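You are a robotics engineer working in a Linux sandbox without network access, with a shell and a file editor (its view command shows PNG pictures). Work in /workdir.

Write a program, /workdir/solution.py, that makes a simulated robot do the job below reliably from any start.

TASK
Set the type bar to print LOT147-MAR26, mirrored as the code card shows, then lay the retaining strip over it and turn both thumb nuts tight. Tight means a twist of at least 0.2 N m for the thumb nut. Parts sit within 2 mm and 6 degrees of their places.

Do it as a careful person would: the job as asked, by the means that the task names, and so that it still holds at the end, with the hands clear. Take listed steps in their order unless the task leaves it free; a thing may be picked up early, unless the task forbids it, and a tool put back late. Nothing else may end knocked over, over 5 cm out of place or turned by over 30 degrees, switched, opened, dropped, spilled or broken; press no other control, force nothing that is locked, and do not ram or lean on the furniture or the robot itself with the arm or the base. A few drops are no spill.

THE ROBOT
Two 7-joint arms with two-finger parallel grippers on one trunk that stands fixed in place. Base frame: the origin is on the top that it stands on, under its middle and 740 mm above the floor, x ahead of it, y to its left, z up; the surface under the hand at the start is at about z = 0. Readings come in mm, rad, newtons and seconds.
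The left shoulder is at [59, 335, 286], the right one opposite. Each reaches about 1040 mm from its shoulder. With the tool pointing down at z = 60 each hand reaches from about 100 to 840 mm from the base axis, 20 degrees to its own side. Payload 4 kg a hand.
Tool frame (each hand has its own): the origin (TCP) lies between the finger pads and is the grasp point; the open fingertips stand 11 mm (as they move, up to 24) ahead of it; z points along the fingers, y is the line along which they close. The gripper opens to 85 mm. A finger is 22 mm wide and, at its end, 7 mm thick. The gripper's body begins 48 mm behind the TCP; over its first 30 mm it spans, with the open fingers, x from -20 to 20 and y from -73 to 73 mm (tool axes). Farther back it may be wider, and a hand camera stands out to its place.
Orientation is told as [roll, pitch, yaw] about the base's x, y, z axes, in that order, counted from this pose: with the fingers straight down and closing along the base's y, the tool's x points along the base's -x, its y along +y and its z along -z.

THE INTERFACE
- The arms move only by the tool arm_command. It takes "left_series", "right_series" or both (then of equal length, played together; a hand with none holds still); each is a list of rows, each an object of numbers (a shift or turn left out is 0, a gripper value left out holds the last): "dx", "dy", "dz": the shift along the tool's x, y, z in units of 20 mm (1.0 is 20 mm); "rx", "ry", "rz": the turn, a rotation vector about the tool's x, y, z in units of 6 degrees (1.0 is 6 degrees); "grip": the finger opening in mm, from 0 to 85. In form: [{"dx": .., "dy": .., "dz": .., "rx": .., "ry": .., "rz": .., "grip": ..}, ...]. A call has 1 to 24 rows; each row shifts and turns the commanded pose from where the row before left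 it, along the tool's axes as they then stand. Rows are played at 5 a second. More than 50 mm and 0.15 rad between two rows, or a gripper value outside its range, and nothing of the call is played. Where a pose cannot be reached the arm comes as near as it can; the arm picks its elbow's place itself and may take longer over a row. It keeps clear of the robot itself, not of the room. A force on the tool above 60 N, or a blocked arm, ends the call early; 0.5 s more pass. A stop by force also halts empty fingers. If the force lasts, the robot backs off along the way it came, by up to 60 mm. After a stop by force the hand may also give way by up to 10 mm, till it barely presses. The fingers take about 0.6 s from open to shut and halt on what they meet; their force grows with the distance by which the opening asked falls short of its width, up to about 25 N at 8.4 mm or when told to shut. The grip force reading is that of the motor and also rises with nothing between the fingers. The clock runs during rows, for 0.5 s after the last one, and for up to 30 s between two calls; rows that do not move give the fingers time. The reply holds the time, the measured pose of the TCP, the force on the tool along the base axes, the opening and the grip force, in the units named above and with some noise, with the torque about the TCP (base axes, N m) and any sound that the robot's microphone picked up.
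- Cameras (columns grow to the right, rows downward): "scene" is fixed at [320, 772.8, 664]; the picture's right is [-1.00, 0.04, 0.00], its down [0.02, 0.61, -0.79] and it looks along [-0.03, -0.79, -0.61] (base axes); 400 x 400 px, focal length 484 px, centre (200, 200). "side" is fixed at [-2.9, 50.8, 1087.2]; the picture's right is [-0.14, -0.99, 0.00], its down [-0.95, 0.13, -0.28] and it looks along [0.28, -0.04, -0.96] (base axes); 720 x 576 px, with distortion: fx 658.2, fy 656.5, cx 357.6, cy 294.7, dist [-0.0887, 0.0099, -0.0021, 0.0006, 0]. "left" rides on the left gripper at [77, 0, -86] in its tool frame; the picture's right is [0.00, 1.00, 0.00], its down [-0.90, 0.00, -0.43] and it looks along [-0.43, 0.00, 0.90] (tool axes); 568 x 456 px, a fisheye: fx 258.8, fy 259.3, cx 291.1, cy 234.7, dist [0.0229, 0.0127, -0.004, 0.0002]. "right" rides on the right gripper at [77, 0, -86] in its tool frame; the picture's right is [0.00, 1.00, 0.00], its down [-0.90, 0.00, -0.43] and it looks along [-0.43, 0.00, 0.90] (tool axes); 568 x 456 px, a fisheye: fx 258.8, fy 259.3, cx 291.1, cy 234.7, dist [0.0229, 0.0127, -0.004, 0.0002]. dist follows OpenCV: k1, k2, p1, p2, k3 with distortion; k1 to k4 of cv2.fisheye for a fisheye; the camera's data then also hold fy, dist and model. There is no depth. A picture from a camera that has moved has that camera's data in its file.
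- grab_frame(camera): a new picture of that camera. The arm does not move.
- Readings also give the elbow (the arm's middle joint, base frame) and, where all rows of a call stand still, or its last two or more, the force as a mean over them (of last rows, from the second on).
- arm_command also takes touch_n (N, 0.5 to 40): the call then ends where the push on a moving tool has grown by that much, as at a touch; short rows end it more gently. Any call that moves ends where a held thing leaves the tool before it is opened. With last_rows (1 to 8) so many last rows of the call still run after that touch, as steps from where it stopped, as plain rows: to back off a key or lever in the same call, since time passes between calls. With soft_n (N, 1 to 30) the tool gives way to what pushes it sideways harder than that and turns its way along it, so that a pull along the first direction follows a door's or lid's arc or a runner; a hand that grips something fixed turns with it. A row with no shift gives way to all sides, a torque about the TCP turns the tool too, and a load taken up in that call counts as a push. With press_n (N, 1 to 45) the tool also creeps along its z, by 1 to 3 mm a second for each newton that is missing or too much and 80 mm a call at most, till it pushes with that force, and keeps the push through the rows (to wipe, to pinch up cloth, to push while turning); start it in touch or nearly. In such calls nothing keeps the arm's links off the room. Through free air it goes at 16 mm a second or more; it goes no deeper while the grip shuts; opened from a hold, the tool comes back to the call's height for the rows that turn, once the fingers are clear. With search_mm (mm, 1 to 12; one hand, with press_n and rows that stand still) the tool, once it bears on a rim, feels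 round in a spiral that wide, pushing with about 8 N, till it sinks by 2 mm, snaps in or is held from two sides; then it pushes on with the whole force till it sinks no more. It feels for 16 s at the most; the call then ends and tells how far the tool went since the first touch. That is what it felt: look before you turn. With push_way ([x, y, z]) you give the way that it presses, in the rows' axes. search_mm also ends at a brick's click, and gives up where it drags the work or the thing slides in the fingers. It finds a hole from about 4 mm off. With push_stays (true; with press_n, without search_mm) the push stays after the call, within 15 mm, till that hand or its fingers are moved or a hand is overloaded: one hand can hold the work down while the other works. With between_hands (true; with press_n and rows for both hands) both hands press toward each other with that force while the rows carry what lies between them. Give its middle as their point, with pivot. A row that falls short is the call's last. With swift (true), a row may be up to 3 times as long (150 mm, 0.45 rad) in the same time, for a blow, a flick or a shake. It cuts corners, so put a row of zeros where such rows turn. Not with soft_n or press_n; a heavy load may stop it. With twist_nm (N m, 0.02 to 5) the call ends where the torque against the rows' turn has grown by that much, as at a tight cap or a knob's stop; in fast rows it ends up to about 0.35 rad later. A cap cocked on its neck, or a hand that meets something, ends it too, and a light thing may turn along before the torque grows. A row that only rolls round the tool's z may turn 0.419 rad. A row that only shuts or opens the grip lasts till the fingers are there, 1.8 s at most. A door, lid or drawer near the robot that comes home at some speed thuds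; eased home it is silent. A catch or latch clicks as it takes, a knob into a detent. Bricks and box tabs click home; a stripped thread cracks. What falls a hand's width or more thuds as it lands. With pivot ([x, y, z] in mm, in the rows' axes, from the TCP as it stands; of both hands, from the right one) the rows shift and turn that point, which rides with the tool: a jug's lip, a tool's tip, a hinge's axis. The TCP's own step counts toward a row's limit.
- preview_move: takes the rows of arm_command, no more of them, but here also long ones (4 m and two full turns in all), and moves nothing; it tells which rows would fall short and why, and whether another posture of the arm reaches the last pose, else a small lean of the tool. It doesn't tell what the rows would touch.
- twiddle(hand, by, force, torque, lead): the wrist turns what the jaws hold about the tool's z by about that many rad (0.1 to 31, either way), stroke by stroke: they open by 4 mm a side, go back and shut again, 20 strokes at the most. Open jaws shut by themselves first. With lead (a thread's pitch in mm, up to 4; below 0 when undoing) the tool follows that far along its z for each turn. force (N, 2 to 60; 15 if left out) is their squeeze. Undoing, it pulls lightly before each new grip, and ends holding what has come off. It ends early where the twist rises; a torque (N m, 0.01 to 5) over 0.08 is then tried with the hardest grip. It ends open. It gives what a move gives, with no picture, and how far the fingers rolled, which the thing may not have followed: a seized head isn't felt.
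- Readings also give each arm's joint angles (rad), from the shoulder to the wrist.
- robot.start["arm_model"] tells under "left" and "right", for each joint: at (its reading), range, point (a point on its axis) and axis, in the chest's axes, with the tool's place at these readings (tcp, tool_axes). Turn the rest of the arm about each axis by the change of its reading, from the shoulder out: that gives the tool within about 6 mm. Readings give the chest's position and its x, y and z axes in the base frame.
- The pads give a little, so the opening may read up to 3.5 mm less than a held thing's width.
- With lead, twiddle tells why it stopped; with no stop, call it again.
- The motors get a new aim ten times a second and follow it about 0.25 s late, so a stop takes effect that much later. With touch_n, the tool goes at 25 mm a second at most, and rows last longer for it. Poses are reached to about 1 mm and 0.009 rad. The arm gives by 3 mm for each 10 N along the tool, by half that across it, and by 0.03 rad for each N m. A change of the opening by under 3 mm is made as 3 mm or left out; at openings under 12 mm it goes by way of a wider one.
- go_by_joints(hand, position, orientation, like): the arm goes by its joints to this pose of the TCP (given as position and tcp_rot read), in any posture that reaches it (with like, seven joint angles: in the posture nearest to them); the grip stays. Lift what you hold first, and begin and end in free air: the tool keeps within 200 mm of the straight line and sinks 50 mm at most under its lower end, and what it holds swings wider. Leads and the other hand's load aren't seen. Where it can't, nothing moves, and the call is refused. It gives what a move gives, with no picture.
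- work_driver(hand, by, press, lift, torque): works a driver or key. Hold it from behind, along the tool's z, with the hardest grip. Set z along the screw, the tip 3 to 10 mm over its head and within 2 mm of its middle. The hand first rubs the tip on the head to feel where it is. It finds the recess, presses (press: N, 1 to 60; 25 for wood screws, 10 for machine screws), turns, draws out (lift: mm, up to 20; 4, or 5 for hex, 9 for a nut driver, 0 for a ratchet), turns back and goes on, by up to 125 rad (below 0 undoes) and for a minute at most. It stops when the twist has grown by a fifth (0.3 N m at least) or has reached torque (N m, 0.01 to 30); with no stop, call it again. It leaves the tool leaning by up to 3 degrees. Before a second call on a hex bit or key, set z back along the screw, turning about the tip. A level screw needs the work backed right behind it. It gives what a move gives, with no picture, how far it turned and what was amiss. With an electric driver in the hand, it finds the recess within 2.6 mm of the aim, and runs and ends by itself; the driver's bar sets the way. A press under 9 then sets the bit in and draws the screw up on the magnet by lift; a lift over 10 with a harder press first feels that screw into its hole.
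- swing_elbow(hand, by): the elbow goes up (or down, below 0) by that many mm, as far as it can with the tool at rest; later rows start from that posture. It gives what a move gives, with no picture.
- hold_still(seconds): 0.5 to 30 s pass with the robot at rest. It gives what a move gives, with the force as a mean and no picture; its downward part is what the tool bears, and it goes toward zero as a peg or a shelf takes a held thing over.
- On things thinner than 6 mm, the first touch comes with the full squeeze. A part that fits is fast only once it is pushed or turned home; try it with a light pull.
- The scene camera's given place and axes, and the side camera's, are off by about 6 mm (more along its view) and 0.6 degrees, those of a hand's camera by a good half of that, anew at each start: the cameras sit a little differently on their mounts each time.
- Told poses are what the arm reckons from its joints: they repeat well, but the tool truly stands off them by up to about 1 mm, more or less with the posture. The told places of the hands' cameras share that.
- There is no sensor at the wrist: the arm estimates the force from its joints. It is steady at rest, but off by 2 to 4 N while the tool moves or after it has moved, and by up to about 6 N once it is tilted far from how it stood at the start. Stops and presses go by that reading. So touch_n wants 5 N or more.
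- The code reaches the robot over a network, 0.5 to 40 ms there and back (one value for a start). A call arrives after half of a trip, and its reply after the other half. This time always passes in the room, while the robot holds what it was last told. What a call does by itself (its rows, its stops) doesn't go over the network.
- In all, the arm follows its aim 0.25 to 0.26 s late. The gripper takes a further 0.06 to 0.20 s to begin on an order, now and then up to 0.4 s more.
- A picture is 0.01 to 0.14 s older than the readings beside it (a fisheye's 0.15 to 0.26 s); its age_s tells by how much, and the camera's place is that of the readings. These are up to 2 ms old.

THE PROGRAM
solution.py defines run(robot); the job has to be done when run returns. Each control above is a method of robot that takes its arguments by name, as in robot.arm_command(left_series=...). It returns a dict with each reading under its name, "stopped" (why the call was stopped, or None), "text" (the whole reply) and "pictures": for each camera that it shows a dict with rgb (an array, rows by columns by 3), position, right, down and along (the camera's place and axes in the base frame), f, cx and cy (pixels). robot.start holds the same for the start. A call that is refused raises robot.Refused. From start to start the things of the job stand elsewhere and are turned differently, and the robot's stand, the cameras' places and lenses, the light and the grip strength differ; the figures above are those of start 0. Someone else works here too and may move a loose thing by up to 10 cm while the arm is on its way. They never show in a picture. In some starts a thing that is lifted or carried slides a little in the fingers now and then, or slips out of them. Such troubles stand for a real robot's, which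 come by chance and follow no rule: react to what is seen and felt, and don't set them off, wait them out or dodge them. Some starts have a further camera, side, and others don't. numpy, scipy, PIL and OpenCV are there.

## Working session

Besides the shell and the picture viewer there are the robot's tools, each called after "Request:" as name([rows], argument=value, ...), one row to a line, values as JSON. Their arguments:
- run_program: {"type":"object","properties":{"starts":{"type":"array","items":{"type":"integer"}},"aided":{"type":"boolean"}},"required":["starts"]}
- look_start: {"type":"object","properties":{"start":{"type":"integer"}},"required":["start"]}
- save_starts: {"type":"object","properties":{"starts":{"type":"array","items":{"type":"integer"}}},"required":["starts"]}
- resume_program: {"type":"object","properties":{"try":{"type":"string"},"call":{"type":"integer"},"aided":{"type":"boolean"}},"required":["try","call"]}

Start 0 reads:
time: 0.0
left_position: [426.0, 172.9, 288.8]
left_tcp_rot: [0.0, 0.0, 0.0]
left_ft_force: [0.0, 0.0, 0.0]
left_ft_torque: [0.0, 0.0, 0.0]
left_gripper_width: 85.1
left_grasp_force: 0.1
left_joint angles: [-0.127, 0.314, -0.707, 1.627, 0.211, 1.279, 2.524]
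left_elbow: [184.0, 352.9, 686.8]
right_position: [415.4, -197.5, 341.1]
right_tcp_rot: [0.0, 0.0, 0.0]
right_ft_force: [0.0, 0.0, 0.0]
right_ft_torque: [0.0, 0.0, 0.0]
right_gripper_width: 85.1
right_grasp_force: 0.1
right_joint angles: [-0.513, 0.387, -1.244, 1.541, 0.368, 1.477, 2.398]
right_elbow: [189.0, -414.0, 678.0]
chest position: [-0.1, 0.1, 285.8]
chest axes: [[1.0, -0.0004, 0.0], [0.0004, 1.0, 0.0], [0.0, 0.0, 1.0]]
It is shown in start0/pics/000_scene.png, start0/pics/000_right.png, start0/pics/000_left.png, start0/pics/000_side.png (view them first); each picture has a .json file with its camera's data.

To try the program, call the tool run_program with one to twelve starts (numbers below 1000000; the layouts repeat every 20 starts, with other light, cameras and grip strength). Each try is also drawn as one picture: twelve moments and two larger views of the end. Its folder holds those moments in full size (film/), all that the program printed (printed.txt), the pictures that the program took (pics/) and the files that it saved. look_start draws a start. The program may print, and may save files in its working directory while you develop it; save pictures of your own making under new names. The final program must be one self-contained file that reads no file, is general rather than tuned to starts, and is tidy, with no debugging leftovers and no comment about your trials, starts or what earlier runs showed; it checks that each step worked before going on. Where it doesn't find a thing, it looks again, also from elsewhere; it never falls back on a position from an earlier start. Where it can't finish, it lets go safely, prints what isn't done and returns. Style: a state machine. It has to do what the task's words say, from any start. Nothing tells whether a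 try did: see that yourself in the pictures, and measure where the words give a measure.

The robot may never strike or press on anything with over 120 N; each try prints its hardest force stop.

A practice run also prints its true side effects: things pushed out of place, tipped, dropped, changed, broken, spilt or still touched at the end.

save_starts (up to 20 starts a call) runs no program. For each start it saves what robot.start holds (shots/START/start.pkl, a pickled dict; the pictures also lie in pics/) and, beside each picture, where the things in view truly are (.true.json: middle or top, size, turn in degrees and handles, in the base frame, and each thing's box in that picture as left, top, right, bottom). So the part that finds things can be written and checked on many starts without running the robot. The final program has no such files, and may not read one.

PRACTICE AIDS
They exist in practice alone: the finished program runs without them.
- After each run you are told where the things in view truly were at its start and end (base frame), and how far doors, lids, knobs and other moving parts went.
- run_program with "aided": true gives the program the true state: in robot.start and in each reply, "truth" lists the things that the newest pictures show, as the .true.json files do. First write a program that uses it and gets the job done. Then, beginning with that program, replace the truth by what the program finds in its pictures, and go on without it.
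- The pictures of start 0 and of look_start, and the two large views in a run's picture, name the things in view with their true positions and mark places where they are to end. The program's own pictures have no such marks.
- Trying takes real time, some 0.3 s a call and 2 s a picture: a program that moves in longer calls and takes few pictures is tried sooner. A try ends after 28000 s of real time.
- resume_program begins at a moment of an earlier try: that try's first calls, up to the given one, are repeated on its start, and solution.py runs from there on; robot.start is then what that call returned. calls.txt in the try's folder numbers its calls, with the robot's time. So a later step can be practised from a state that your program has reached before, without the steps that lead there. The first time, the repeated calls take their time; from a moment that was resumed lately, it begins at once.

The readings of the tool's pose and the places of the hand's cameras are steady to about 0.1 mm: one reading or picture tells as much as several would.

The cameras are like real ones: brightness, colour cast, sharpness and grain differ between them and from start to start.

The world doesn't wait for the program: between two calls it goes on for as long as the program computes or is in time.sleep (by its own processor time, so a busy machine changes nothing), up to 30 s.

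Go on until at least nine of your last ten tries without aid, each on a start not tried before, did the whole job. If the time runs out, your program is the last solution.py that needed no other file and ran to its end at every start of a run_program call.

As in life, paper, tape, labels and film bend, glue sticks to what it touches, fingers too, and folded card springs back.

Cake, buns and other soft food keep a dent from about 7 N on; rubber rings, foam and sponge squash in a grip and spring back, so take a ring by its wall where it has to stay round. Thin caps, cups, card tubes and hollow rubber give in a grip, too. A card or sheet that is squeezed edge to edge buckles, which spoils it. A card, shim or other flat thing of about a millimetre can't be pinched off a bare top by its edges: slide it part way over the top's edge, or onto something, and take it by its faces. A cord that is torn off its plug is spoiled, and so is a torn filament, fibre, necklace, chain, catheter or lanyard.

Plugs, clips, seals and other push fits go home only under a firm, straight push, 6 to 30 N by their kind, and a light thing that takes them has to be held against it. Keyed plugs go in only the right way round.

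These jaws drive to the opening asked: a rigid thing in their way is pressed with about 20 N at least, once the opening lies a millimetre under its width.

```bash
cd /workdir; ls -laR . | head -50; for f in start0/pics/*.json; do echo $f; cat $f; echo; done; nproc; free -g; python3 -c "import numpy, scipy, cv2, PIL; print(numpy.__version__, scipy.__version__, cv2.__version__, PIL.__version__)"; pip list 2>/dev/null
```

```text
.:
total 16
drwxr-xr-x  4 agent agent 4096 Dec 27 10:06 .
drwxr-xr-x 22 root  root  4096 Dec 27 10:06 ..
drwxr-xr-x  2 agent agent 4096 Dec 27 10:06 pics
drwxr-xr-x  3 agent agent 4096 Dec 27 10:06 start0

./pics:
total 8
drwxr-xr-x 2 agent agent 4096 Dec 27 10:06 .
drwxr-xr-x 4 agent agent 4096 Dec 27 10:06 ..

./start0:
total 12
drwxr-xr-x 3 agent agent 4096 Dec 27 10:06 .
drwxr-xr-x 4 agent agent 4096 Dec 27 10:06 ..
drwxr-xr-x 2 agent agent 4096 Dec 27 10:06 pics

./start0/pics:
total 1668
drwxr-xr-x 2 agent agent   4096 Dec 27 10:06 .
drwxr-xr-x 3 agent agent   4096 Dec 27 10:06 ..
-rw-r--r-- 1 agent agent    266 Jan  1  1970 000_left.json
-rw-r--r-- 1 agent agent 392974 Jan  1  1970 000_left.png
-rw-r--r-- 1 agent agent    266 Jan  1  1970 000_right.json
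-rw-r--r-- 1 agent agent 365740 Jan  1  1970 000_right.png
-rw-r--r-- 1 agent agent    194 Jan  1  1970 000_scene.json
-rw-r--r-- 1 agent agent 302809 Jan  1  1970 000_scene.png
-rw-r--r-- 1 agent agent    273 Jan  1  1970 000_side.json
-rw-r--r-- 1 agent agent 615044 Jan  1  1970 000_side.png
start0/pics/000_left.json
{"position": [350.1, 173.6, 374.9], "right": [0.0001, 1.0, -0.0005], "down": [0.903, 0.0001, 0.4296], "along": [0.4296, -0.0005, -0.903], "f": 258.8, "cx": 291.1, "cy": 234.7, "fy": 259.3, "dist": [0.0229, 0.0127, -0.004, 0.0002], "model": "fisheye", "age_s": 0.237}
start0/pics/000_right.json
{"position": [339.3, -197.2, 427.6], "right": [0.0005, 1.0, 0.0002], "down": [0.9022, -0.0005, 0.4311], "along": [0.4311, -0.0, -0.9022], "f": 258.8, "cx": 291.1, "cy": 234.7, "fy": 259.3, "dist": [0.0229, 0.0127, -0.004, 0.0002], "model": "fisheye", "age_s": 0.214}
start0/pics/000_scene.json
{"position": [320.0, 772.8, 664.0], "right": [-0.9993, 0.0382, 0.0], "down": [0.0232, 0.6067, -0.7946], "along": [-0.0304, -0.794, -0.6071], "f": 484.0, "cx": 200.0, "cy": 200.0, "age_s": 0.021}
start0/pics/000_side.json
{"position": [-2.9, 50.8, 1087.2], "right": [-0.1374, -0.9905, 0.0], "down": [-0.9503, 0.1318, -0.282], "along": [0.2793, -0.0387, -0.9594], "f": 658.2, "cx": 357.6, "cy": 294.7, "fy": 656.5, "dist": [-0.0887, 0.0099, -0.0021, 0.0006, 0], "model": "radial", "age_s": 0.033}
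2
               total        used        free      shared  buff/cache   available
Mem:               3           0           3           0           0           3
Swap:              0           0           0
2.3.5 1.16.1 4.12.0 12.3.0
```

View /workdir/start0/pics/000_scene.png

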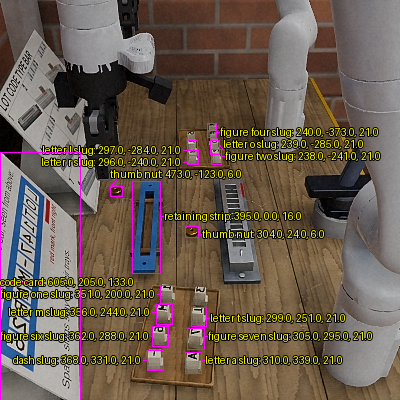

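View /workdir/start0/pics/000_right.png

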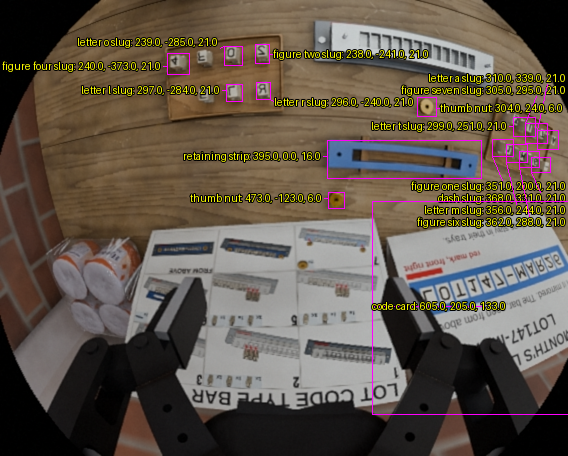

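View /workdir/start0/pics/000_left.png

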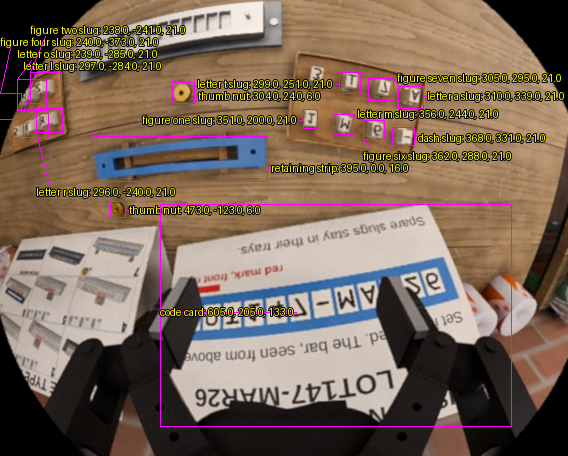

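View /workdir/start0/pics/000_side.png

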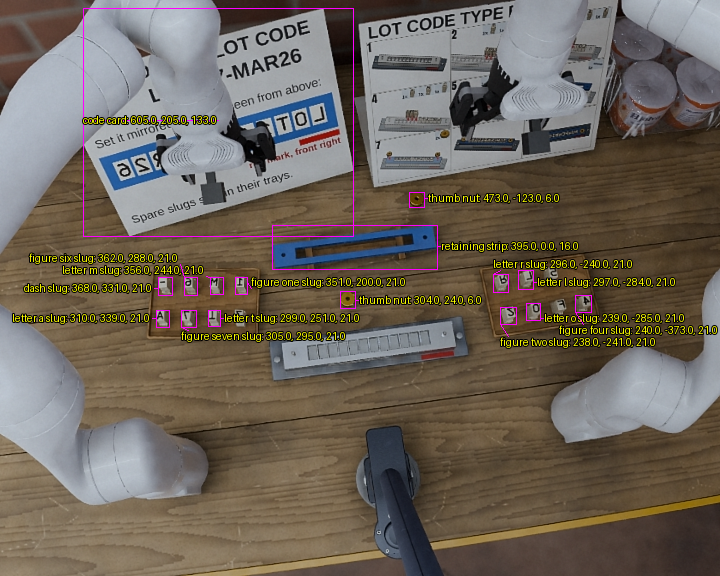

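Request:
save_starts(starts=[0,1,2,3,4,5,6,7,8,9,10,11,12,13,14,15,16,17,18,19])

```text
shots/0: start.pkl, pics/000_scene.true.json, pics/000_right.true.json, pics/000_left.true.json, pics/000_side.true.json
shots/1: start.pkl, pics/000_scene.true.json, pics/000_right.true.json, pics/000_left.true.json, pics/000_side.true.json
shots/2: start.pkl, pics/000_scene.true.json, pics/000_right.true.json, pics/000_left.true.json, pics/000_side.true.json
shots/3: start.pkl, pics/000_scene.true.json, pics/000_right.true.json, pics/000_left.true.json, pics/000_side.true.json
shots/4: start.pkl, pics/000_scene.true.json, pics/000_right.true.json, pics/000_left.true.json, pics/000_side.true.json
shots/5: start.pkl, pics/000_scene.true.json, pics/000_right.true.json, pics/000_left.true.json, pics/000_side.true.json
shots/6: start.pkl, pics/000_scene.true.json, pics/000_right.true.json, pics/000_left.true.json, pics/000_side.true.json
shots/7: start.pkl, pics/000_scene.true.json, pics/000_right.true.json, pics/000_left.true.json, pics/000_side.true.json
shots/8: start.pkl, pics/000_scene.true.json, pics/000_right.true.json, pics/000_left.true.json, pics/000_side.true.json
shots/9: start.pkl, pics/000_scene.true.json, pics/000_right.true.json, pics/000_left.true.json, pics/000_side.true.json
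shots/10: start.pkl, pics/000_scene.true.json, pics/000_right.true.json, pics/000_left.true.json, pics/000_side.true.json
shots/11: start.pkl, pics/000_scene.true.json, pics/000_right.true.json, pics/000_left.true.json, pics/000_side.true.json
shots/12: start.pkl, pics/000_scene.true.json, pics/000_right.true.json, pics/000_left.true.json, pics/000_side.true.json
shots/13: start.pkl, pics/000_scene.true.json, pics/000_right.true.json, pics/000_left.true.json, pics/000_side.true.json
shots/14: start.pkl, pics/000_scene.true.json, pics/000_right.true.json, pics/000_left.true.json, pics/000_side.true.json
shots/15: start.pkl, pics/000_scene.true.json, pics/000_right.true.json, pics/000_left.true.json, pics/000_side.true.json
shots/16: start.pkl, pics/000_scene.true.json, pics/000_right.true.json, pics/000_left.true.json, pics/000_side.true.json
shots/17: start.pkl, pics/000_scene.true.json, pics/000_right.true.json, pics/000_left.true.json, pics/000_side.true.json
shots/18: start.pkl, pics/000_scene.true.json, pics/000_right.true.json, pics/000_left.true.json, pics/000_side.true.json
shots/19: start.pkl, pics/000_scene.true.json, pics/000_right.true.json, pics/000_left.true.json, pics/000_side.true.json
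```

```bash
cd /workdir; ls -R shots | head -40; cat shots/0/pics/*side*.true.json
```

```text
shots:
0
1
10
11
12
13
14
15
16
17
18
19
2
3
4
5
6
7
8
9

shots/0:
pics
start.pkl

shots/0/pics:
000_left.json
000_left.png
000_left.true.json
000_right.json
000_right.png
000_right.true.json
000_scene.json
000_scene.png
000_scene.true.json
000_side.json
000_side.png
000_side.true.json

{"time_s": 0.0, "things": [{"name": "letter l slug", "centre": [297.0, -284.0, 21.0], "size": [14.0, 24.0, 34.0], "yaw": -86.0, "tilt": 0, "foot_top_z": [4.0, 38.0], "box": [518, 270, 533, 289]}, {"name": "letter o slug", "centre": [239.0, -285.0, 21.0], "size": [14.0, 24.0, 34.0], "yaw": -93.0, "tilt": 0, "foot_top_z": [4.0, 38.0], "box": [526, 303, 540, 320]}, {"name": "letter t slug", "centre": [299.0, 251.0, 21.0], "size": [14.0, 24.0, 34.0], "yaw": 84.0, "tilt": 0, "foot_top_z": [4.0, 38.0], "box": [208, 310, 220, 326]}, {"name": "figure one slug", "centre": [351.0, 200.0, 21.0], "size": [14.0, 24.0, 34.0], "yaw": -96.0, "tilt": 0, "foot_top_z": [4.0, 38.0], "box": [235, 277, 247, 294]}, {"name": "figure four slug", "centre": [240.0, -373.0, 21.0], "size": [14.0, 24.0, 34.0], "yaw": -91.0, "tilt": 0, "foot_top_z": [4.0, 38.0], "box": [575, 295, 591, 312]}, {"name": "figure seven slug", "centre": [305.0, 295.0, 21.0], "size": [14.0, 24.0, 34.0], "yaw": -101.0, "tilt": 0, "foot_top_z": [4.0, 38.0], "box": [181, 310, 196, 327]}, {"name": "dash slug", "centre": [368.0, 331.0, 21.0], "size": [14.0, 24.0, 34.0], "yaw": -92.0, "tilt": 0, "foot_top_z": [4.0, 38.0], "box": [158, 277, 172, 295]}, {"name": "letter m slug", "centre": [356.0, 244.0, 21.0], "size": [14.0, 24.0, 34.0], "yaw": -101.0, "tilt": 0, "foot_top_z": [4.0, 38.0], "box": [210, 277, 223, 294]}, {"name": "letter a slug", "centre":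 [310.0, 339.0, 21.0], "size": [14.0, 24.0, 34.0], "yaw": -94.0, "tilt": 0, "foot_top_z": [4.0, 38.0], "box": [156, 310, 169, 327]}, {"name": "letter r slug", "centre": [296.0, -240.0, 21.0], "size": [14.0, 24.0, 34.0], "yaw": 96.0, "tilt": 0, "foot_top_z": [4.0, 38.0], "box": [493, 274, 508, 292]}, {"name": "figure two slug", "centre": [238.0, -241.0, 21.0], "size": [14.0, 24.0, 34.0], "yaw": 94.0, "tilt": 0, "foot_top_z": [4.0, 38.0], "box": [500, 307, 516, 324]}, {"name": "figure six slug", "centre": [362.0, 288.0, 21.0], "size": [14.0, 24.0, 34.0], "yaw": -94.0, "tilt": 0, "foot_top_z": [4.0, 38.0], "box": [184, 277, 197, 295]}, {"name": "retaining strip", "centre": [395.0, 0.0, 16.0], "size": [282.0, 42.0, 8.0], "yaw": -90.0, "tilt": 0, "foot_top_z": [12.0, 20.0], "box": [272, 225, 437, 269]}, {"name": "thumb nut", "centre": [304.0, 24.0, 6.0], "size": [26.0, 26.0, 12.0], "yaw": 51.0, "tilt": 0, "foot_top_z": [0.0, 12.0], "box": [340, 291, 355, 308]}, {"name": "thumb nut", "centre": [473.0, -123.0, 6.0], "size": [26.0, 26.0, 12.0], "yaw": -83.0, "tilt": 0, "foot_top_z": [0.0, 12.0], "box": [409, 192, 424, 207]}, {"name": "code card", "centre": [605.0, 205.0, 133.0], "size": [420.0, 193.0, 265.0], "yaw": -80.0, "tilt": 0, "foot_top_z": [0.0, 265.0], "box": [83, 8, 353, 236]}]}
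```

```bash
cd /workdir; python3 - <<'E'
import pickle,json,glob
import numpy as np
s=pickle.load(open('shots/0/start.pkl','rb'))
for k,v in s.items():
    if k=='pictures':
        for c,p in v.items(): print(c,{a:(b if a!='rgb' else b.shape) for a,b in p.items()})
    else: print(k,repr(v)[:3000])
for i in range(20):
    s=pickle.load(open(f'shots/{i}/start.pkl','rb'))
    T={}
    for f in glob.glob(f'shots/{i}/pics/*.true.json'):
        for t in json.load(open(f))['things']:
            T[(t['name'],tuple(t['centre']))]=t
    print('---',i,list(s['pictures']),s['left_position'],s['right_position'],s['left_tcp_rot'],s['chest position'], s['pictures']['left']['f'])
    print('; '.join(f"{k[0].replace(' slug','').replace('letter ','').replace('figure ','')} {[int(a) for a in k[1]]} {t['yaw']:.0f}" for k,t in sorted(T.items())))
E
```

```text
stopped None
text 'time: 0.0\nleft_position: [426.0, 172.9, 288.8]\nleft_tcp_rot: [0.0, 0.0, 0.0]\nleft_ft_force: [0.0, 0.0, 0.0]\nleft_ft_torque: [0.0, 0.0, 0.0]\nleft_gripper_width: 85.1\nleft_grasp_force: 0.1\nleft_joint angles: [-0.127, 0.314, -0.707, 1.627, 0.211, 1.279, 2.524]\nleft_elbow: [184.0, 352.9, 686.8]\nright_position: [415.4, -197.5, 341.1]\nright_tcp_rot: [0.0, 0.0, 0.0]\nright_ft_force: [0.0, 0.0, 0.0]\nright_ft_torque: [0.0, 0.0, 0.0]\nright_gripper_width: 85.1\nright_grasp_force: 0.1\nright_joint angles: [-0.513, 0.387, -1.244, 1.541, 0.368, 1.477, 2.398]\nright_elbow: [189.0, -414.0, 678.0]\nchest position: [-0.1, 0.1, 285.8]\nchest axes: [[1.0, -0.0004, 0.0], [0.0004, 1.0, 0.0], [0.0, 0.0, 1.0]]'
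time 0.0
left_position [426.0, 172.9, 288.8]
left_tcp_rot [0.0, 0.0, 0.0]
left_ft_force [0.0, 0.0, 0.0]
left_ft_torque [0.0, 0.0, 0.0]
left_gripper_width 85.1
left_grasp_force 0.1
left_joint angles [-0.127, 0.314, -0.707, 1.627, 0.211, 1.279, 2.524]
left_elbow [184.0, 352.9, 686.8]
right_position [415.4, -197.5, 341.1]
right_tcp_rot [0.0, 0.0, 0.0]
right_ft_force [0.0, 0.0, 0.0]
right_ft_torque [0.0, 0.0, 0.0]
right_gripper_width 85.1
right_grasp_force 0.1
right_joint angles [-0.513, 0.387, -1.244, 1.541, 0.368, 1.477, 2.398]
right_elbow [189.0, -414.0, 678.0]
chest position [-0.1, 0.1, 285.8]
chest axes [[1.0, -0.0004, 0.0], [0.0004, 1.0, 0.0], [0.0, 0.0, 1.0]]
scene {'position': array([320. , 772.8, 664. ]), 'right': array([-0.9993,  0.0382,  0.    ]), 'down': array([ 0.0232,  0.6067, -0.7946]), 'along': array([-0.0304, -0.794 , -0.6071]), 'f': 484.0, 'cx': 200.0, 'cy': 200.0, 'age_s': 0.021, 'rgb': (400, 400, 3)}
right {'position': array([ 339.3, -197.2,  427.6]), 'right': array([5.e-04, 1.e+00, 2.e-04]), 'down': array([ 9.022e-01, -5.000e-04,  4.311e-01]), 'along': array([ 0.4311, -0.    , -0.9022]), 'f': 258.8, 'cx': 291.1, 'cy': 234.7, 'fy': 259.3, 'dist': array([ 0.0229,  0.0127, -0.004 ,  0.0002]), 'model': 'fisheye', 'age_s': 0.214, 'rgb': (456, 568, 3)}
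left {'position': array([350.1, 173.6, 374.9]), 'right': array([ 1.e-04,  1.e+00, -5.e-04]), 'down': array([9.030e-01, 1.000e-04, 4.296e-01]), 'along': array([ 4.296e-01, -5.000e-04, -9.030e-01]), 'f': 258.8, 'cx': 291.1, 'cy': 234.7, 'fy': 259.3, 'dist': array([ 0.0229,  0.0127, -0.004 ,  0.0002]), 'model': 'fisheye', 'age_s': 0.237, 'rgb': (456, 568, 3)}
side {'position': array([  -2.9,   50.8, 1087.2]), 'right': array([-0.1374, -0.9905,  0.    ]), 'down': array([-0.9503,  0.1318, -0.282 ]), 'along': array([ 0.2793, -0.0387, -0.9594]), 'f': 658.2, 'cx': 357.6, 'cy': 294.7, 'fy': 656.5, 'dist': array([-0.0887,  0.0099, -0.0021,  0.0006,  0.    ]), 'model': 'radial', 'age_s': 0.033, 'rgb': (576, 720, 3)}
arm_model {'left': {'at': [-0.12671, 0.31433, -0.70703, 1.6263, 0.21101, 1.2802, 2.52462], 'range': [[-3.05433, 3.05433], [-2.19911, 2.19911], [-3.05433, 3.05433], [0.03491, 2.53073], [-3.05433, 3.05433], [-2.04204, 2.04204], [-3.05433, 3.05433]], 'point': [[60.0, 330.0, -128.3], [59.3, 335.3, 0.0], [123.0, 349.9, 200.1], [184.2, 352.8, 401.5], [343.7, 231.9, 342.9], [426.4, 173.0, 312.4], [426.1, 173.0, 145.0]], 'axis': [[0.0, 0.0, -1.0], [-0.1263, 0.992, 0.0], [0.3066, 0.039, 0.951], [0.5168, 0.8322, -0.2008], [0.781, -0.5544, -0.2874], [0.5788, 0.8155, -0.0002], [-0.0008, 0.0003, -1.0]], 'slides': [False, False, False, False, False, False, False], 'tcp': [426.0, 173.0, 2.9], 'tool_axes': [[-1.0, 0.0002, 0.0008], [0.0002, 1.0, 0.0003], [-0.0008, 0.0003, -1.0]]}, 'right': {'at': [-0.51382, 0.38729, -1.24459, 1.54078, 0.36792, 1.47672, 2.39861], 'range': [[-3.05433, 3.05433], [-2.19911, 2.19911], [-3.05433, 3.05433], [0.03491, 2.53073], [-3.05433, 3.05433], [-2.04204, 2.04204], [-3.05433, 3.05433]], 'point': [[60.0, -330.0, -128.3], [57.4, -334.7, 0.0], [123.4, -379.3, 194.8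], [188.8, -413.8, 391.9], [337.8, -269.0, 374.8], [415.4, -197.5, 364.9], [415.4, -197.4, 197.4]], 'axis': [[0.0, 0.0, 1.0], [0.4916, 0.8708, 0.0], [-0.3289, 0.1857, -0.9259], [-0.6063, 0.7102, 0.3578], [-0.7336, -0.6732, 0.0932], [-0.6761, 0.7368, -0.0004], [-0.0008, -0.0003, 1.0]], 'slides': [False, False, False, False, False, False, False], 'tcp': [415.5, -197.3, 55.4], 'tool_axes': [[-1.0, 0.0004, -0.0008], [0.0004, 1.0, 0.0003], [0.0008, 0.0003, -1.0]]}}
--- 0 ['scene', 'right', 'left', 'side'] [426.0, 172.9, 288.8] [415.4, -197.5, 341.1] [0.0, 0.0, 0.0] [-0.1, 0.1, 285.8] 258.8
code card [605, 205, 133] -80; dash [368, 331, 21] -92; four [240, -373, 21] -91; one [351, 200, 21] -96; seven [305, 295, 21] -101; six [362, 288, 21] -94; two [238, -241, 21] 94; a [310, 339, 21] -94; l [297, -284, 21] -86; m [356, 244, 21] -101; o [239, -285, 21] -93; r [296, -240, 21] 96; t [299, 251, 21] 84; retaining strip [395, 0, 16] -90; thumb nut [304, 24, 6] 51; thumb nut [473, -123, 6] -83
--- 1 ['scene', 'right', 'left', 'side'] [450.6, 90.2, 275.6] [354.3, -293.0, 338.5] [0.0, 0.0, 0.0] [0.2, 0.2, 285.7] 258.8
code card [616, 99, 133] -90; dash [396, 253, 21] -101; four [305, -489, 21] -59; one [359, 126, 21] -105; seven [328, 227, 21] -110; six [384, 210, 21] -103; two [232, -378, 21] 126; a [340, 269, 21] -103; l [305, -383, 21] -54; m [371, 168, 21] -110; o [257, -415, 21] -61; r [281, -346, 21] 128; t [316, 184, 21] 75; retaining strip [445, -100, 16] -90; thumb nut [378, -78, 6] -16; thumb nut [485, -277, 6] 149
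--- 2 ['scene', 'right', 'left', 'side'] [446.6, 109.0, 271.1] [461.0, -288.1, 283.7] [0.0, 0.001, 0.0] [-0.0, -0.0, 285.8] 258.8
code card [614, 154, 133] -85; dash [394, 289, 21] -87; four [368, -386, 21] -96; one [388, 157, 21] -91; seven [334, 247, 21] -96; six [392, 245, 21] -89; two [377, -254, 21] 89; a [336, 291, 21] -89; l [432, -302, 21] -91; m [390, 201, 21] -96; o [374, -298, 21] -98; r [434, -258, 21] 91; t [332, 203, 21] 89; retaining strip [445, -50, 16] -90; thumb nut [185, -247, 6] -26; thumb nut [250, -268, 6] 138
--- 3 ['scene', 'right', 'left', 'side'] [421.6, 183.9, 273.2] [456.6, -294.1, 342.3] [0.0, 0.0, 0.0] [-0.0, 0.0, 285.9] 258.8
dash [363, 291, 21] -61; four [259, -384, 21] -74; one [416, 171, 21] -65; seven [327, 228, 21] -70; six [381, 251, 21] -63; three [363, 147, 21] -68; two [218, -258, 21] 111; a [310, 268, 21] -63; l [287, -282, 21] -69; m [398, 211, 21] -70; o [232, -300, 21] -76; r [273, -240, 21] 113; t [345, 187, 21] 115; retaining strip [395, -50, 16] -90; thumb nut [150, 48, 6] 151; thumb nut [293, -76, 6] -159
--- 4 ['scene', 'right', 'left', 'side'] [361.3, 105.2, 358.4] [494.9, -225.2, 272.7] [0.0, 0.0, 0.0] [-0.0, 0.0, 285.7] 258.8
dash [436, 270, 21] -99; four [376, -412, 21] -84; one [404, 142, 21] -103; seven [369, 242, 21] -108; six [425, 228, 21] -101; two [359, -281, 21] 101; a [380, 285, 21] -101; l [422, -317, 21] -79; m [415, 185, 21] -108; o [365, -325, 21] -86; r [416, -274, 21] 103; t [358, 199, 21] 77; retaining strip [445, -50, 16] -90; thumb nut [152, -187, 6] -67; thumb nut [221, 210, 6] -92; type leaflet [632, -290, 133] -98
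--- 5 ['scene', 'right', 'left', 'side'] [450.1, 94.1, 301.7] [455.7, -395.4, 356.4] [0.0, 0.0, 0.0] [0.1, 0.0, 285.8] 258.8
code card [612, 123, 133] -93; dash [293, 253, 21] -81; four [211, -431, 21] -117; one [303, 121, 21] -85; seven [239, 205, 21] -90; six [297, 209, 21] -83; two [267, -312, 21] 68; a [235, 249, 21] -83; l [301, -376, 21] -112; m [300, 165, 21] -90; o [248, -352, 21] -119; r [319, -336, 21] 70; t [242, 161, 21] 95; retaining strip [395, -100, 16] -90; thumb nut [312, -178, 6] -180; thumb nut [425, 81, 6] 90
--- 6 ['scene', 'right', 'left', 'side'] [429.2, 164.8, 262.9] [488.4, -239.7, 309.9] [0.0, 0.0, 0.0] [-0.1, 0.0, 285.9] 258.8
dash [476, 336, 21] -92; four [277, -331, 21] -93; one [459, 205, 21] -96; seven [413, 300, 21] -101; six [471, 292, 21] -94; three [402, 212, 21] -99; two [280, -199, 21] 92; a [419, 343, 21] -94; l [337, -244, 21] -88; m [465, 248, 21] -101; o [279, -243, 21] -95; r [338, -200, 21] 94; t [407, 256, 21] 84; retaining strip [445, 0, 16] -90; thumb nut [310, 248, 6] -137; thumb nut [346, 94, 6] -152
--- 7 ['scene', 'right', 'left', 'side'] [402.0, 223.9, 340.1] [360.6, -107.1, 364.2] [0.0, 0.0, 0.002] [0.1, 0.0, 285.8] 258.8
code card [618, 254, 133] -92; dash [356, 392, 21] -82; four [222, -336, 21] -96; one [363, 260, 21] -86; seven [300, 345, 21] -91; six [358, 348, 21] -84; two [232, -204, 21] 89; a [298, 389, 21] -84; l [286, -253, 21] -91; m [361, 304, 21] -91; o [229, -248, 21] -98; r [290, -209, 21] 91; t [303, 301, 21] 94; retaining strip [395, 50, 16] -90; thumb nut [287, 20, 6] 172; thumb nut [458, 252, 6] -166
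--- 8 ['scene', 'right', 'left', 'side'] [458.8, 29.4, 364.6] [364.1, -281.3, 345.5] [0.0, 0.0, 0.0] [-0.0, -0.2, 285.8] 258.8
code card [671, 76, 133] -90; dash [372, 214, 21] -97; four [360, -461, 21] -89; one [345, 85, 21] -101; seven [306, 183, 21] -106; six [363, 171, 21] -99; two [353, -329, 21] 96; a [316, 226, 21] -99; l [413, -370, 21] -84; m [354, 128, 21] -106; o [355, -373, 21] -91; r [411, -326, 21] 98; t [297, 140, 21] 79; retaining strip [445, -100, 16] -90; thumb nut [225, -339, 6] 21; thumb nut [377, -14, 6] -122
--- 9 ['scene', 'right', 'left', 'side'] [445.6, 113.1, 282.1] [386.8, -249.1, 360.7] [-0.002, -0.002, 0.0] [0.1, -0.0, 285.8] 258.8
dash [445, 290, 21] -89; four [356, -433, 21] -73; one [437, 158, 21] -93; seven [385, 250, 21] -98; six [442, 246, 21] -91; three [379, 162, 21] -96; two [312, -308, 21] 112; a [387, 294, 21] -91; l [381, -330, 21] -68; m [440, 202, 21] -98; o [327, -350, 21] -75; r [367, -289, 21] 114; t [382, 206, 21] 87; retaining strip [445, -50, 16] -90; thumb nut [516, 63, 6] -136; thumb nut [521, -101, 6] -131
--- 10 ['scene', 'right', 'left', 'side'] [435.8, 146.7, 259.7] [488.2, -239.1, 297.8] [-0.002, -0.002, 0.0] [-0.1, -0.1, 286.1] 258.8
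code card [620, 153, 133] -86; dash [414, 300, 21] -114; four [296, -380, 21] -103; one [350, 184, 21] -118; seven [342, 289, 21] -123; six [392, 261, 21] -116; two [321, -250, 21] 82; a [363, 328, 21] -116; l [370, -304, 21] -98; m [371, 223, 21] -123; o [313, -293, 21] -105; r [378, -261, 21] 84; t [320, 250, 21] 62; retaining strip [445, -50, 16] -90; thumb nut [323, -43, 6] -27; thumb nut [347, -147, 6] -161
--- 11 ['scene', 'right', 'left', 'side'] [439.0, 136.9, 277.3] [473.5, -265.1, 324.0] [0.0, 0.0, 0.0] [-0.1, 0.2, 285.9] 258.8
code card [640, 162, 133] -105; dash [329, 330, 21] -74; four [373, -421, 21] -84; one [355, 201, 21] -78; seven [281, 275, 21] -83; six [338, 287, 21] -76; two [355, -290, 21] 101; a [272, 318, 21] -76; l [418, -326, 21] -79; m [347, 244, 21] -83; o [361, -333, 21] -86; r [412, -282, 21] 103; t [290, 232, 21] 102; retaining strip [445, -50, 16] -90; thumb nut [342, -92, 6] 138; thumb nut [365, -2, 6] -121
--- 12 ['scene', 'right', 'left', 'side'] [429.0, 165.9, 353.4] [473.0, -268.1, 322.3] [0.0, 0.0, -0.002] [-0.1, -0.0, 285.6] 258.8
dash [428, 295, 21] -84; four [352, -365, 21] -108; one [429, 163, 21] -88; seven [371, 250, 21] -93; six [429, 251, 21] -86; two [387, -238, 21] 77; a [370, 294, 21] -86; l [431, -296, 21] -103; m [429, 207, 21] -93; o [375, -280, 21] -110; r [443, -253, 21] 79; t [371, 206, 21] 92; retaining strip [445, -50, 16] -90; thumb nut [264, 224, 6] 88; thumb nut [317, 39, 6] 52; type leaflet [633, -310, 133] -81
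--- 13 ['scene', 'right', 'left', 'side'] [436.8, 146.2, 295.0] [482.2, -251.7, 267.8] [0.002, -0.002, 0.002] [-0.0, 0.2, 285.9] 258.8
dash [377, 314, 21] -93; four [390, -419, 21] -61; one [359, 183, 21] -97; seven [314, 279, 21] -102; six [371, 271, 21] -95; two [321, -306, 21] 124; a [320, 322, 21] -95; l [394, -314, 21] -56; m [365, 227, 21] -102; o [344, -344, 21] -63; r [371, -276, 21] 126; t [308, 235, 21] 83; retaining strip [445, -50, 16] -90; thumb nut [466, 133, 6] 7; thumb nut [529, 74, 6] 169; type leaflet [624, -332, 133] -92
--- 14 ['scene', 'right', 'left', 'side'] [366.9, 83.6, 352.4] [445.7, -311.9, 319.9] [0.0, 0.0, -0.002] [0.2, -0.0, 285.8] 258.8
dash [387, 278, 21] -75; four [233, -398, 21] -86; one [410, 148, 21] -79; seven [338, 225, 21] -84; six [395, 234, 21] -77; two [218, -267, 21] 99; a [330, 268, 21] -77; l [281, -305, 21] -81; m [402, 191, 21] -84; o [223, -311, 21] -88; r [276, -261, 21] 101; t [345, 181, 21] 101; retaining strip [395, -50, 16] -90; thumb nut [110, 56, 6] 33; thumb nut [336, -184, 6] -116; type leaflet [628, -294, 133] -83
--- 15 ['scene', 'right', 'left', 'side'] [446.5, 110.0, 266.1] [465.0, -282.8, 361.9] [0.0, 0.0, -0.002] [0.1, -0.1, 285.8] 258.8
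code card [621, 174, 133] -97; dash [370, 276, 21] -87; four [217, -429, 21] -97; one [366, 144, 21] -91; seven [311, 234, 21] -96; six [369, 232, 21] -89; two [229, -298, 21] 88; a [312, 278, 21] -89; l [283, -347, 21] -92; m [367, 188, 21] -96; o [225, -342, 21] -99; r [286, -303, 21] 90; t [309, 190, 21] 89; retaining strip [395, -50, 16] -90; thumb nut [285, -109, 6] 68; thumb nut [460, -12, 6] -125
--- 16 ['scene', 'right', 'left', 'side'] [432.8, 155.9, 268.2] [435.5, -148.3, 255.1] [0.0, 0.0, 0.0] [-0.2, -0.1, 285.6] 258.8
dash [362, 328, 21] -89; four [227, -348, 21] -80; one [352, 196, 21] -93; seven [301, 288, 21] -98; six [358, 284, 21] -91; two [198, -219, 21] 105; a [304, 332, 21] -91; l [264, -249, 21] -75; m [355, 240, 21] -98; o [208, -262, 21] -82; r [255, -206, 21] 107; t [297, 245, 21] 87; retaining strip [345, 0, 16] -90; thumb nut [169, 223, 6] -84; thumb nut [269, -133, 6] -68; type leaflet [529, -253, 133] -88
--- 17 ['scene', 'right', 'left', 'side'] [449.9, 95.8, 265.2] [491.9, -231.5, 309.8] [0.004, -0.002, -0.005] [-0.0, -0.1, 285.7] 258.8
code card [654, 161, 133] -104; dash [312, 303, 21] -70; four [364, -427, 21] -77; one [346, 175, 21] -74; seven [267, 246, 21] -79; six [323, 260, 21] -72; two [329, -300, 21] 108; a [256, 288, 21] -72; l [396, -327, 21] -72; m [334, 218, 21] -79; o [341, -342, 21] -79; r [385, -284, 21] 110; t [278, 203, 21] 106; retaining strip [445, -50, 16] -90; thumb nut [372, 78, 6] 166; thumb nut [515, -327, 6] -42
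--- 18 ['scene', 'right', 'left', 'side'] [489.6, 236.1, 285.9] [367.5, -79.0, 363.6] [0.0, 0.0, 0.0] [-0.1, -0.2, 285.8] 258.8
code card [634, 264, 133] -85; dash [439, 368, 21] -85; four [318, -337, 21] -70; one [439, 236, 21] -89; seven [381, 324, 21] -94; six [439, 324, 21] -87; two [268, -215, 21] 115; a [381, 368, 21] -87; l [339, -234, 21] -65; m [439, 280, 21] -94; o [285, -255, 21] -72; r [322, -193, 21] 117; t [381, 280, 21] 91; retaining strip [445, 50, 16] -90; thumb nut [287, 280, 6] -137; thumb nut [342, 109, 6] -165
--- 19 ['scene', 'right', 'left', 'side'] [369.5, 71.5, 337.7] [458.7, -291.7, 355.6] [0.0, 0.0, 0.0] [-0.1, -0.1, 285.8] 258.8
dash [410, 267, 21] -92; four [280, -417, 21] -55; one [393, 136, 21] -96; seven [347, 231, 21] -101; six [404, 223, 21] -94; two [202, -311, 21] 130; a [352, 274, 21] -94; l [275, -312, 21] -50; m [399, 179, 21] -101; o [228, -346, 21] -57; r [248, -276, 21] 132; t [341, 187, 21] 84; retaining strip [395, -50, 16] -90; thumb nut [212, 145, 6] -88; thumb nut [458, -11, 6] 149; type leaflet [595, -313, 133] -73
```

```bash
cd /workdir; mkdir -p v; python3 - <<'E'
import cv2,numpy as np,glob
for c in ['side','left','right']:
    im=cv2.imread(f'shots/0/pics/000_{c}.png')
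    cv2.imwrite(f'v/{c}0.png',cv2.resize(im,None,fx=2.2,fy=2.2,interpolation=cv2.INTER_CUBIC))
ims=[cv2.imread(f'shots/{i}/pics/000_scene.png') for i in range(20)]
cv2.imwrite('v/scenes.png',np.vstack([np.hstack(ims[r*5:r*5+5]) for r in range(4)]))
E
```

```text
(no output)
```

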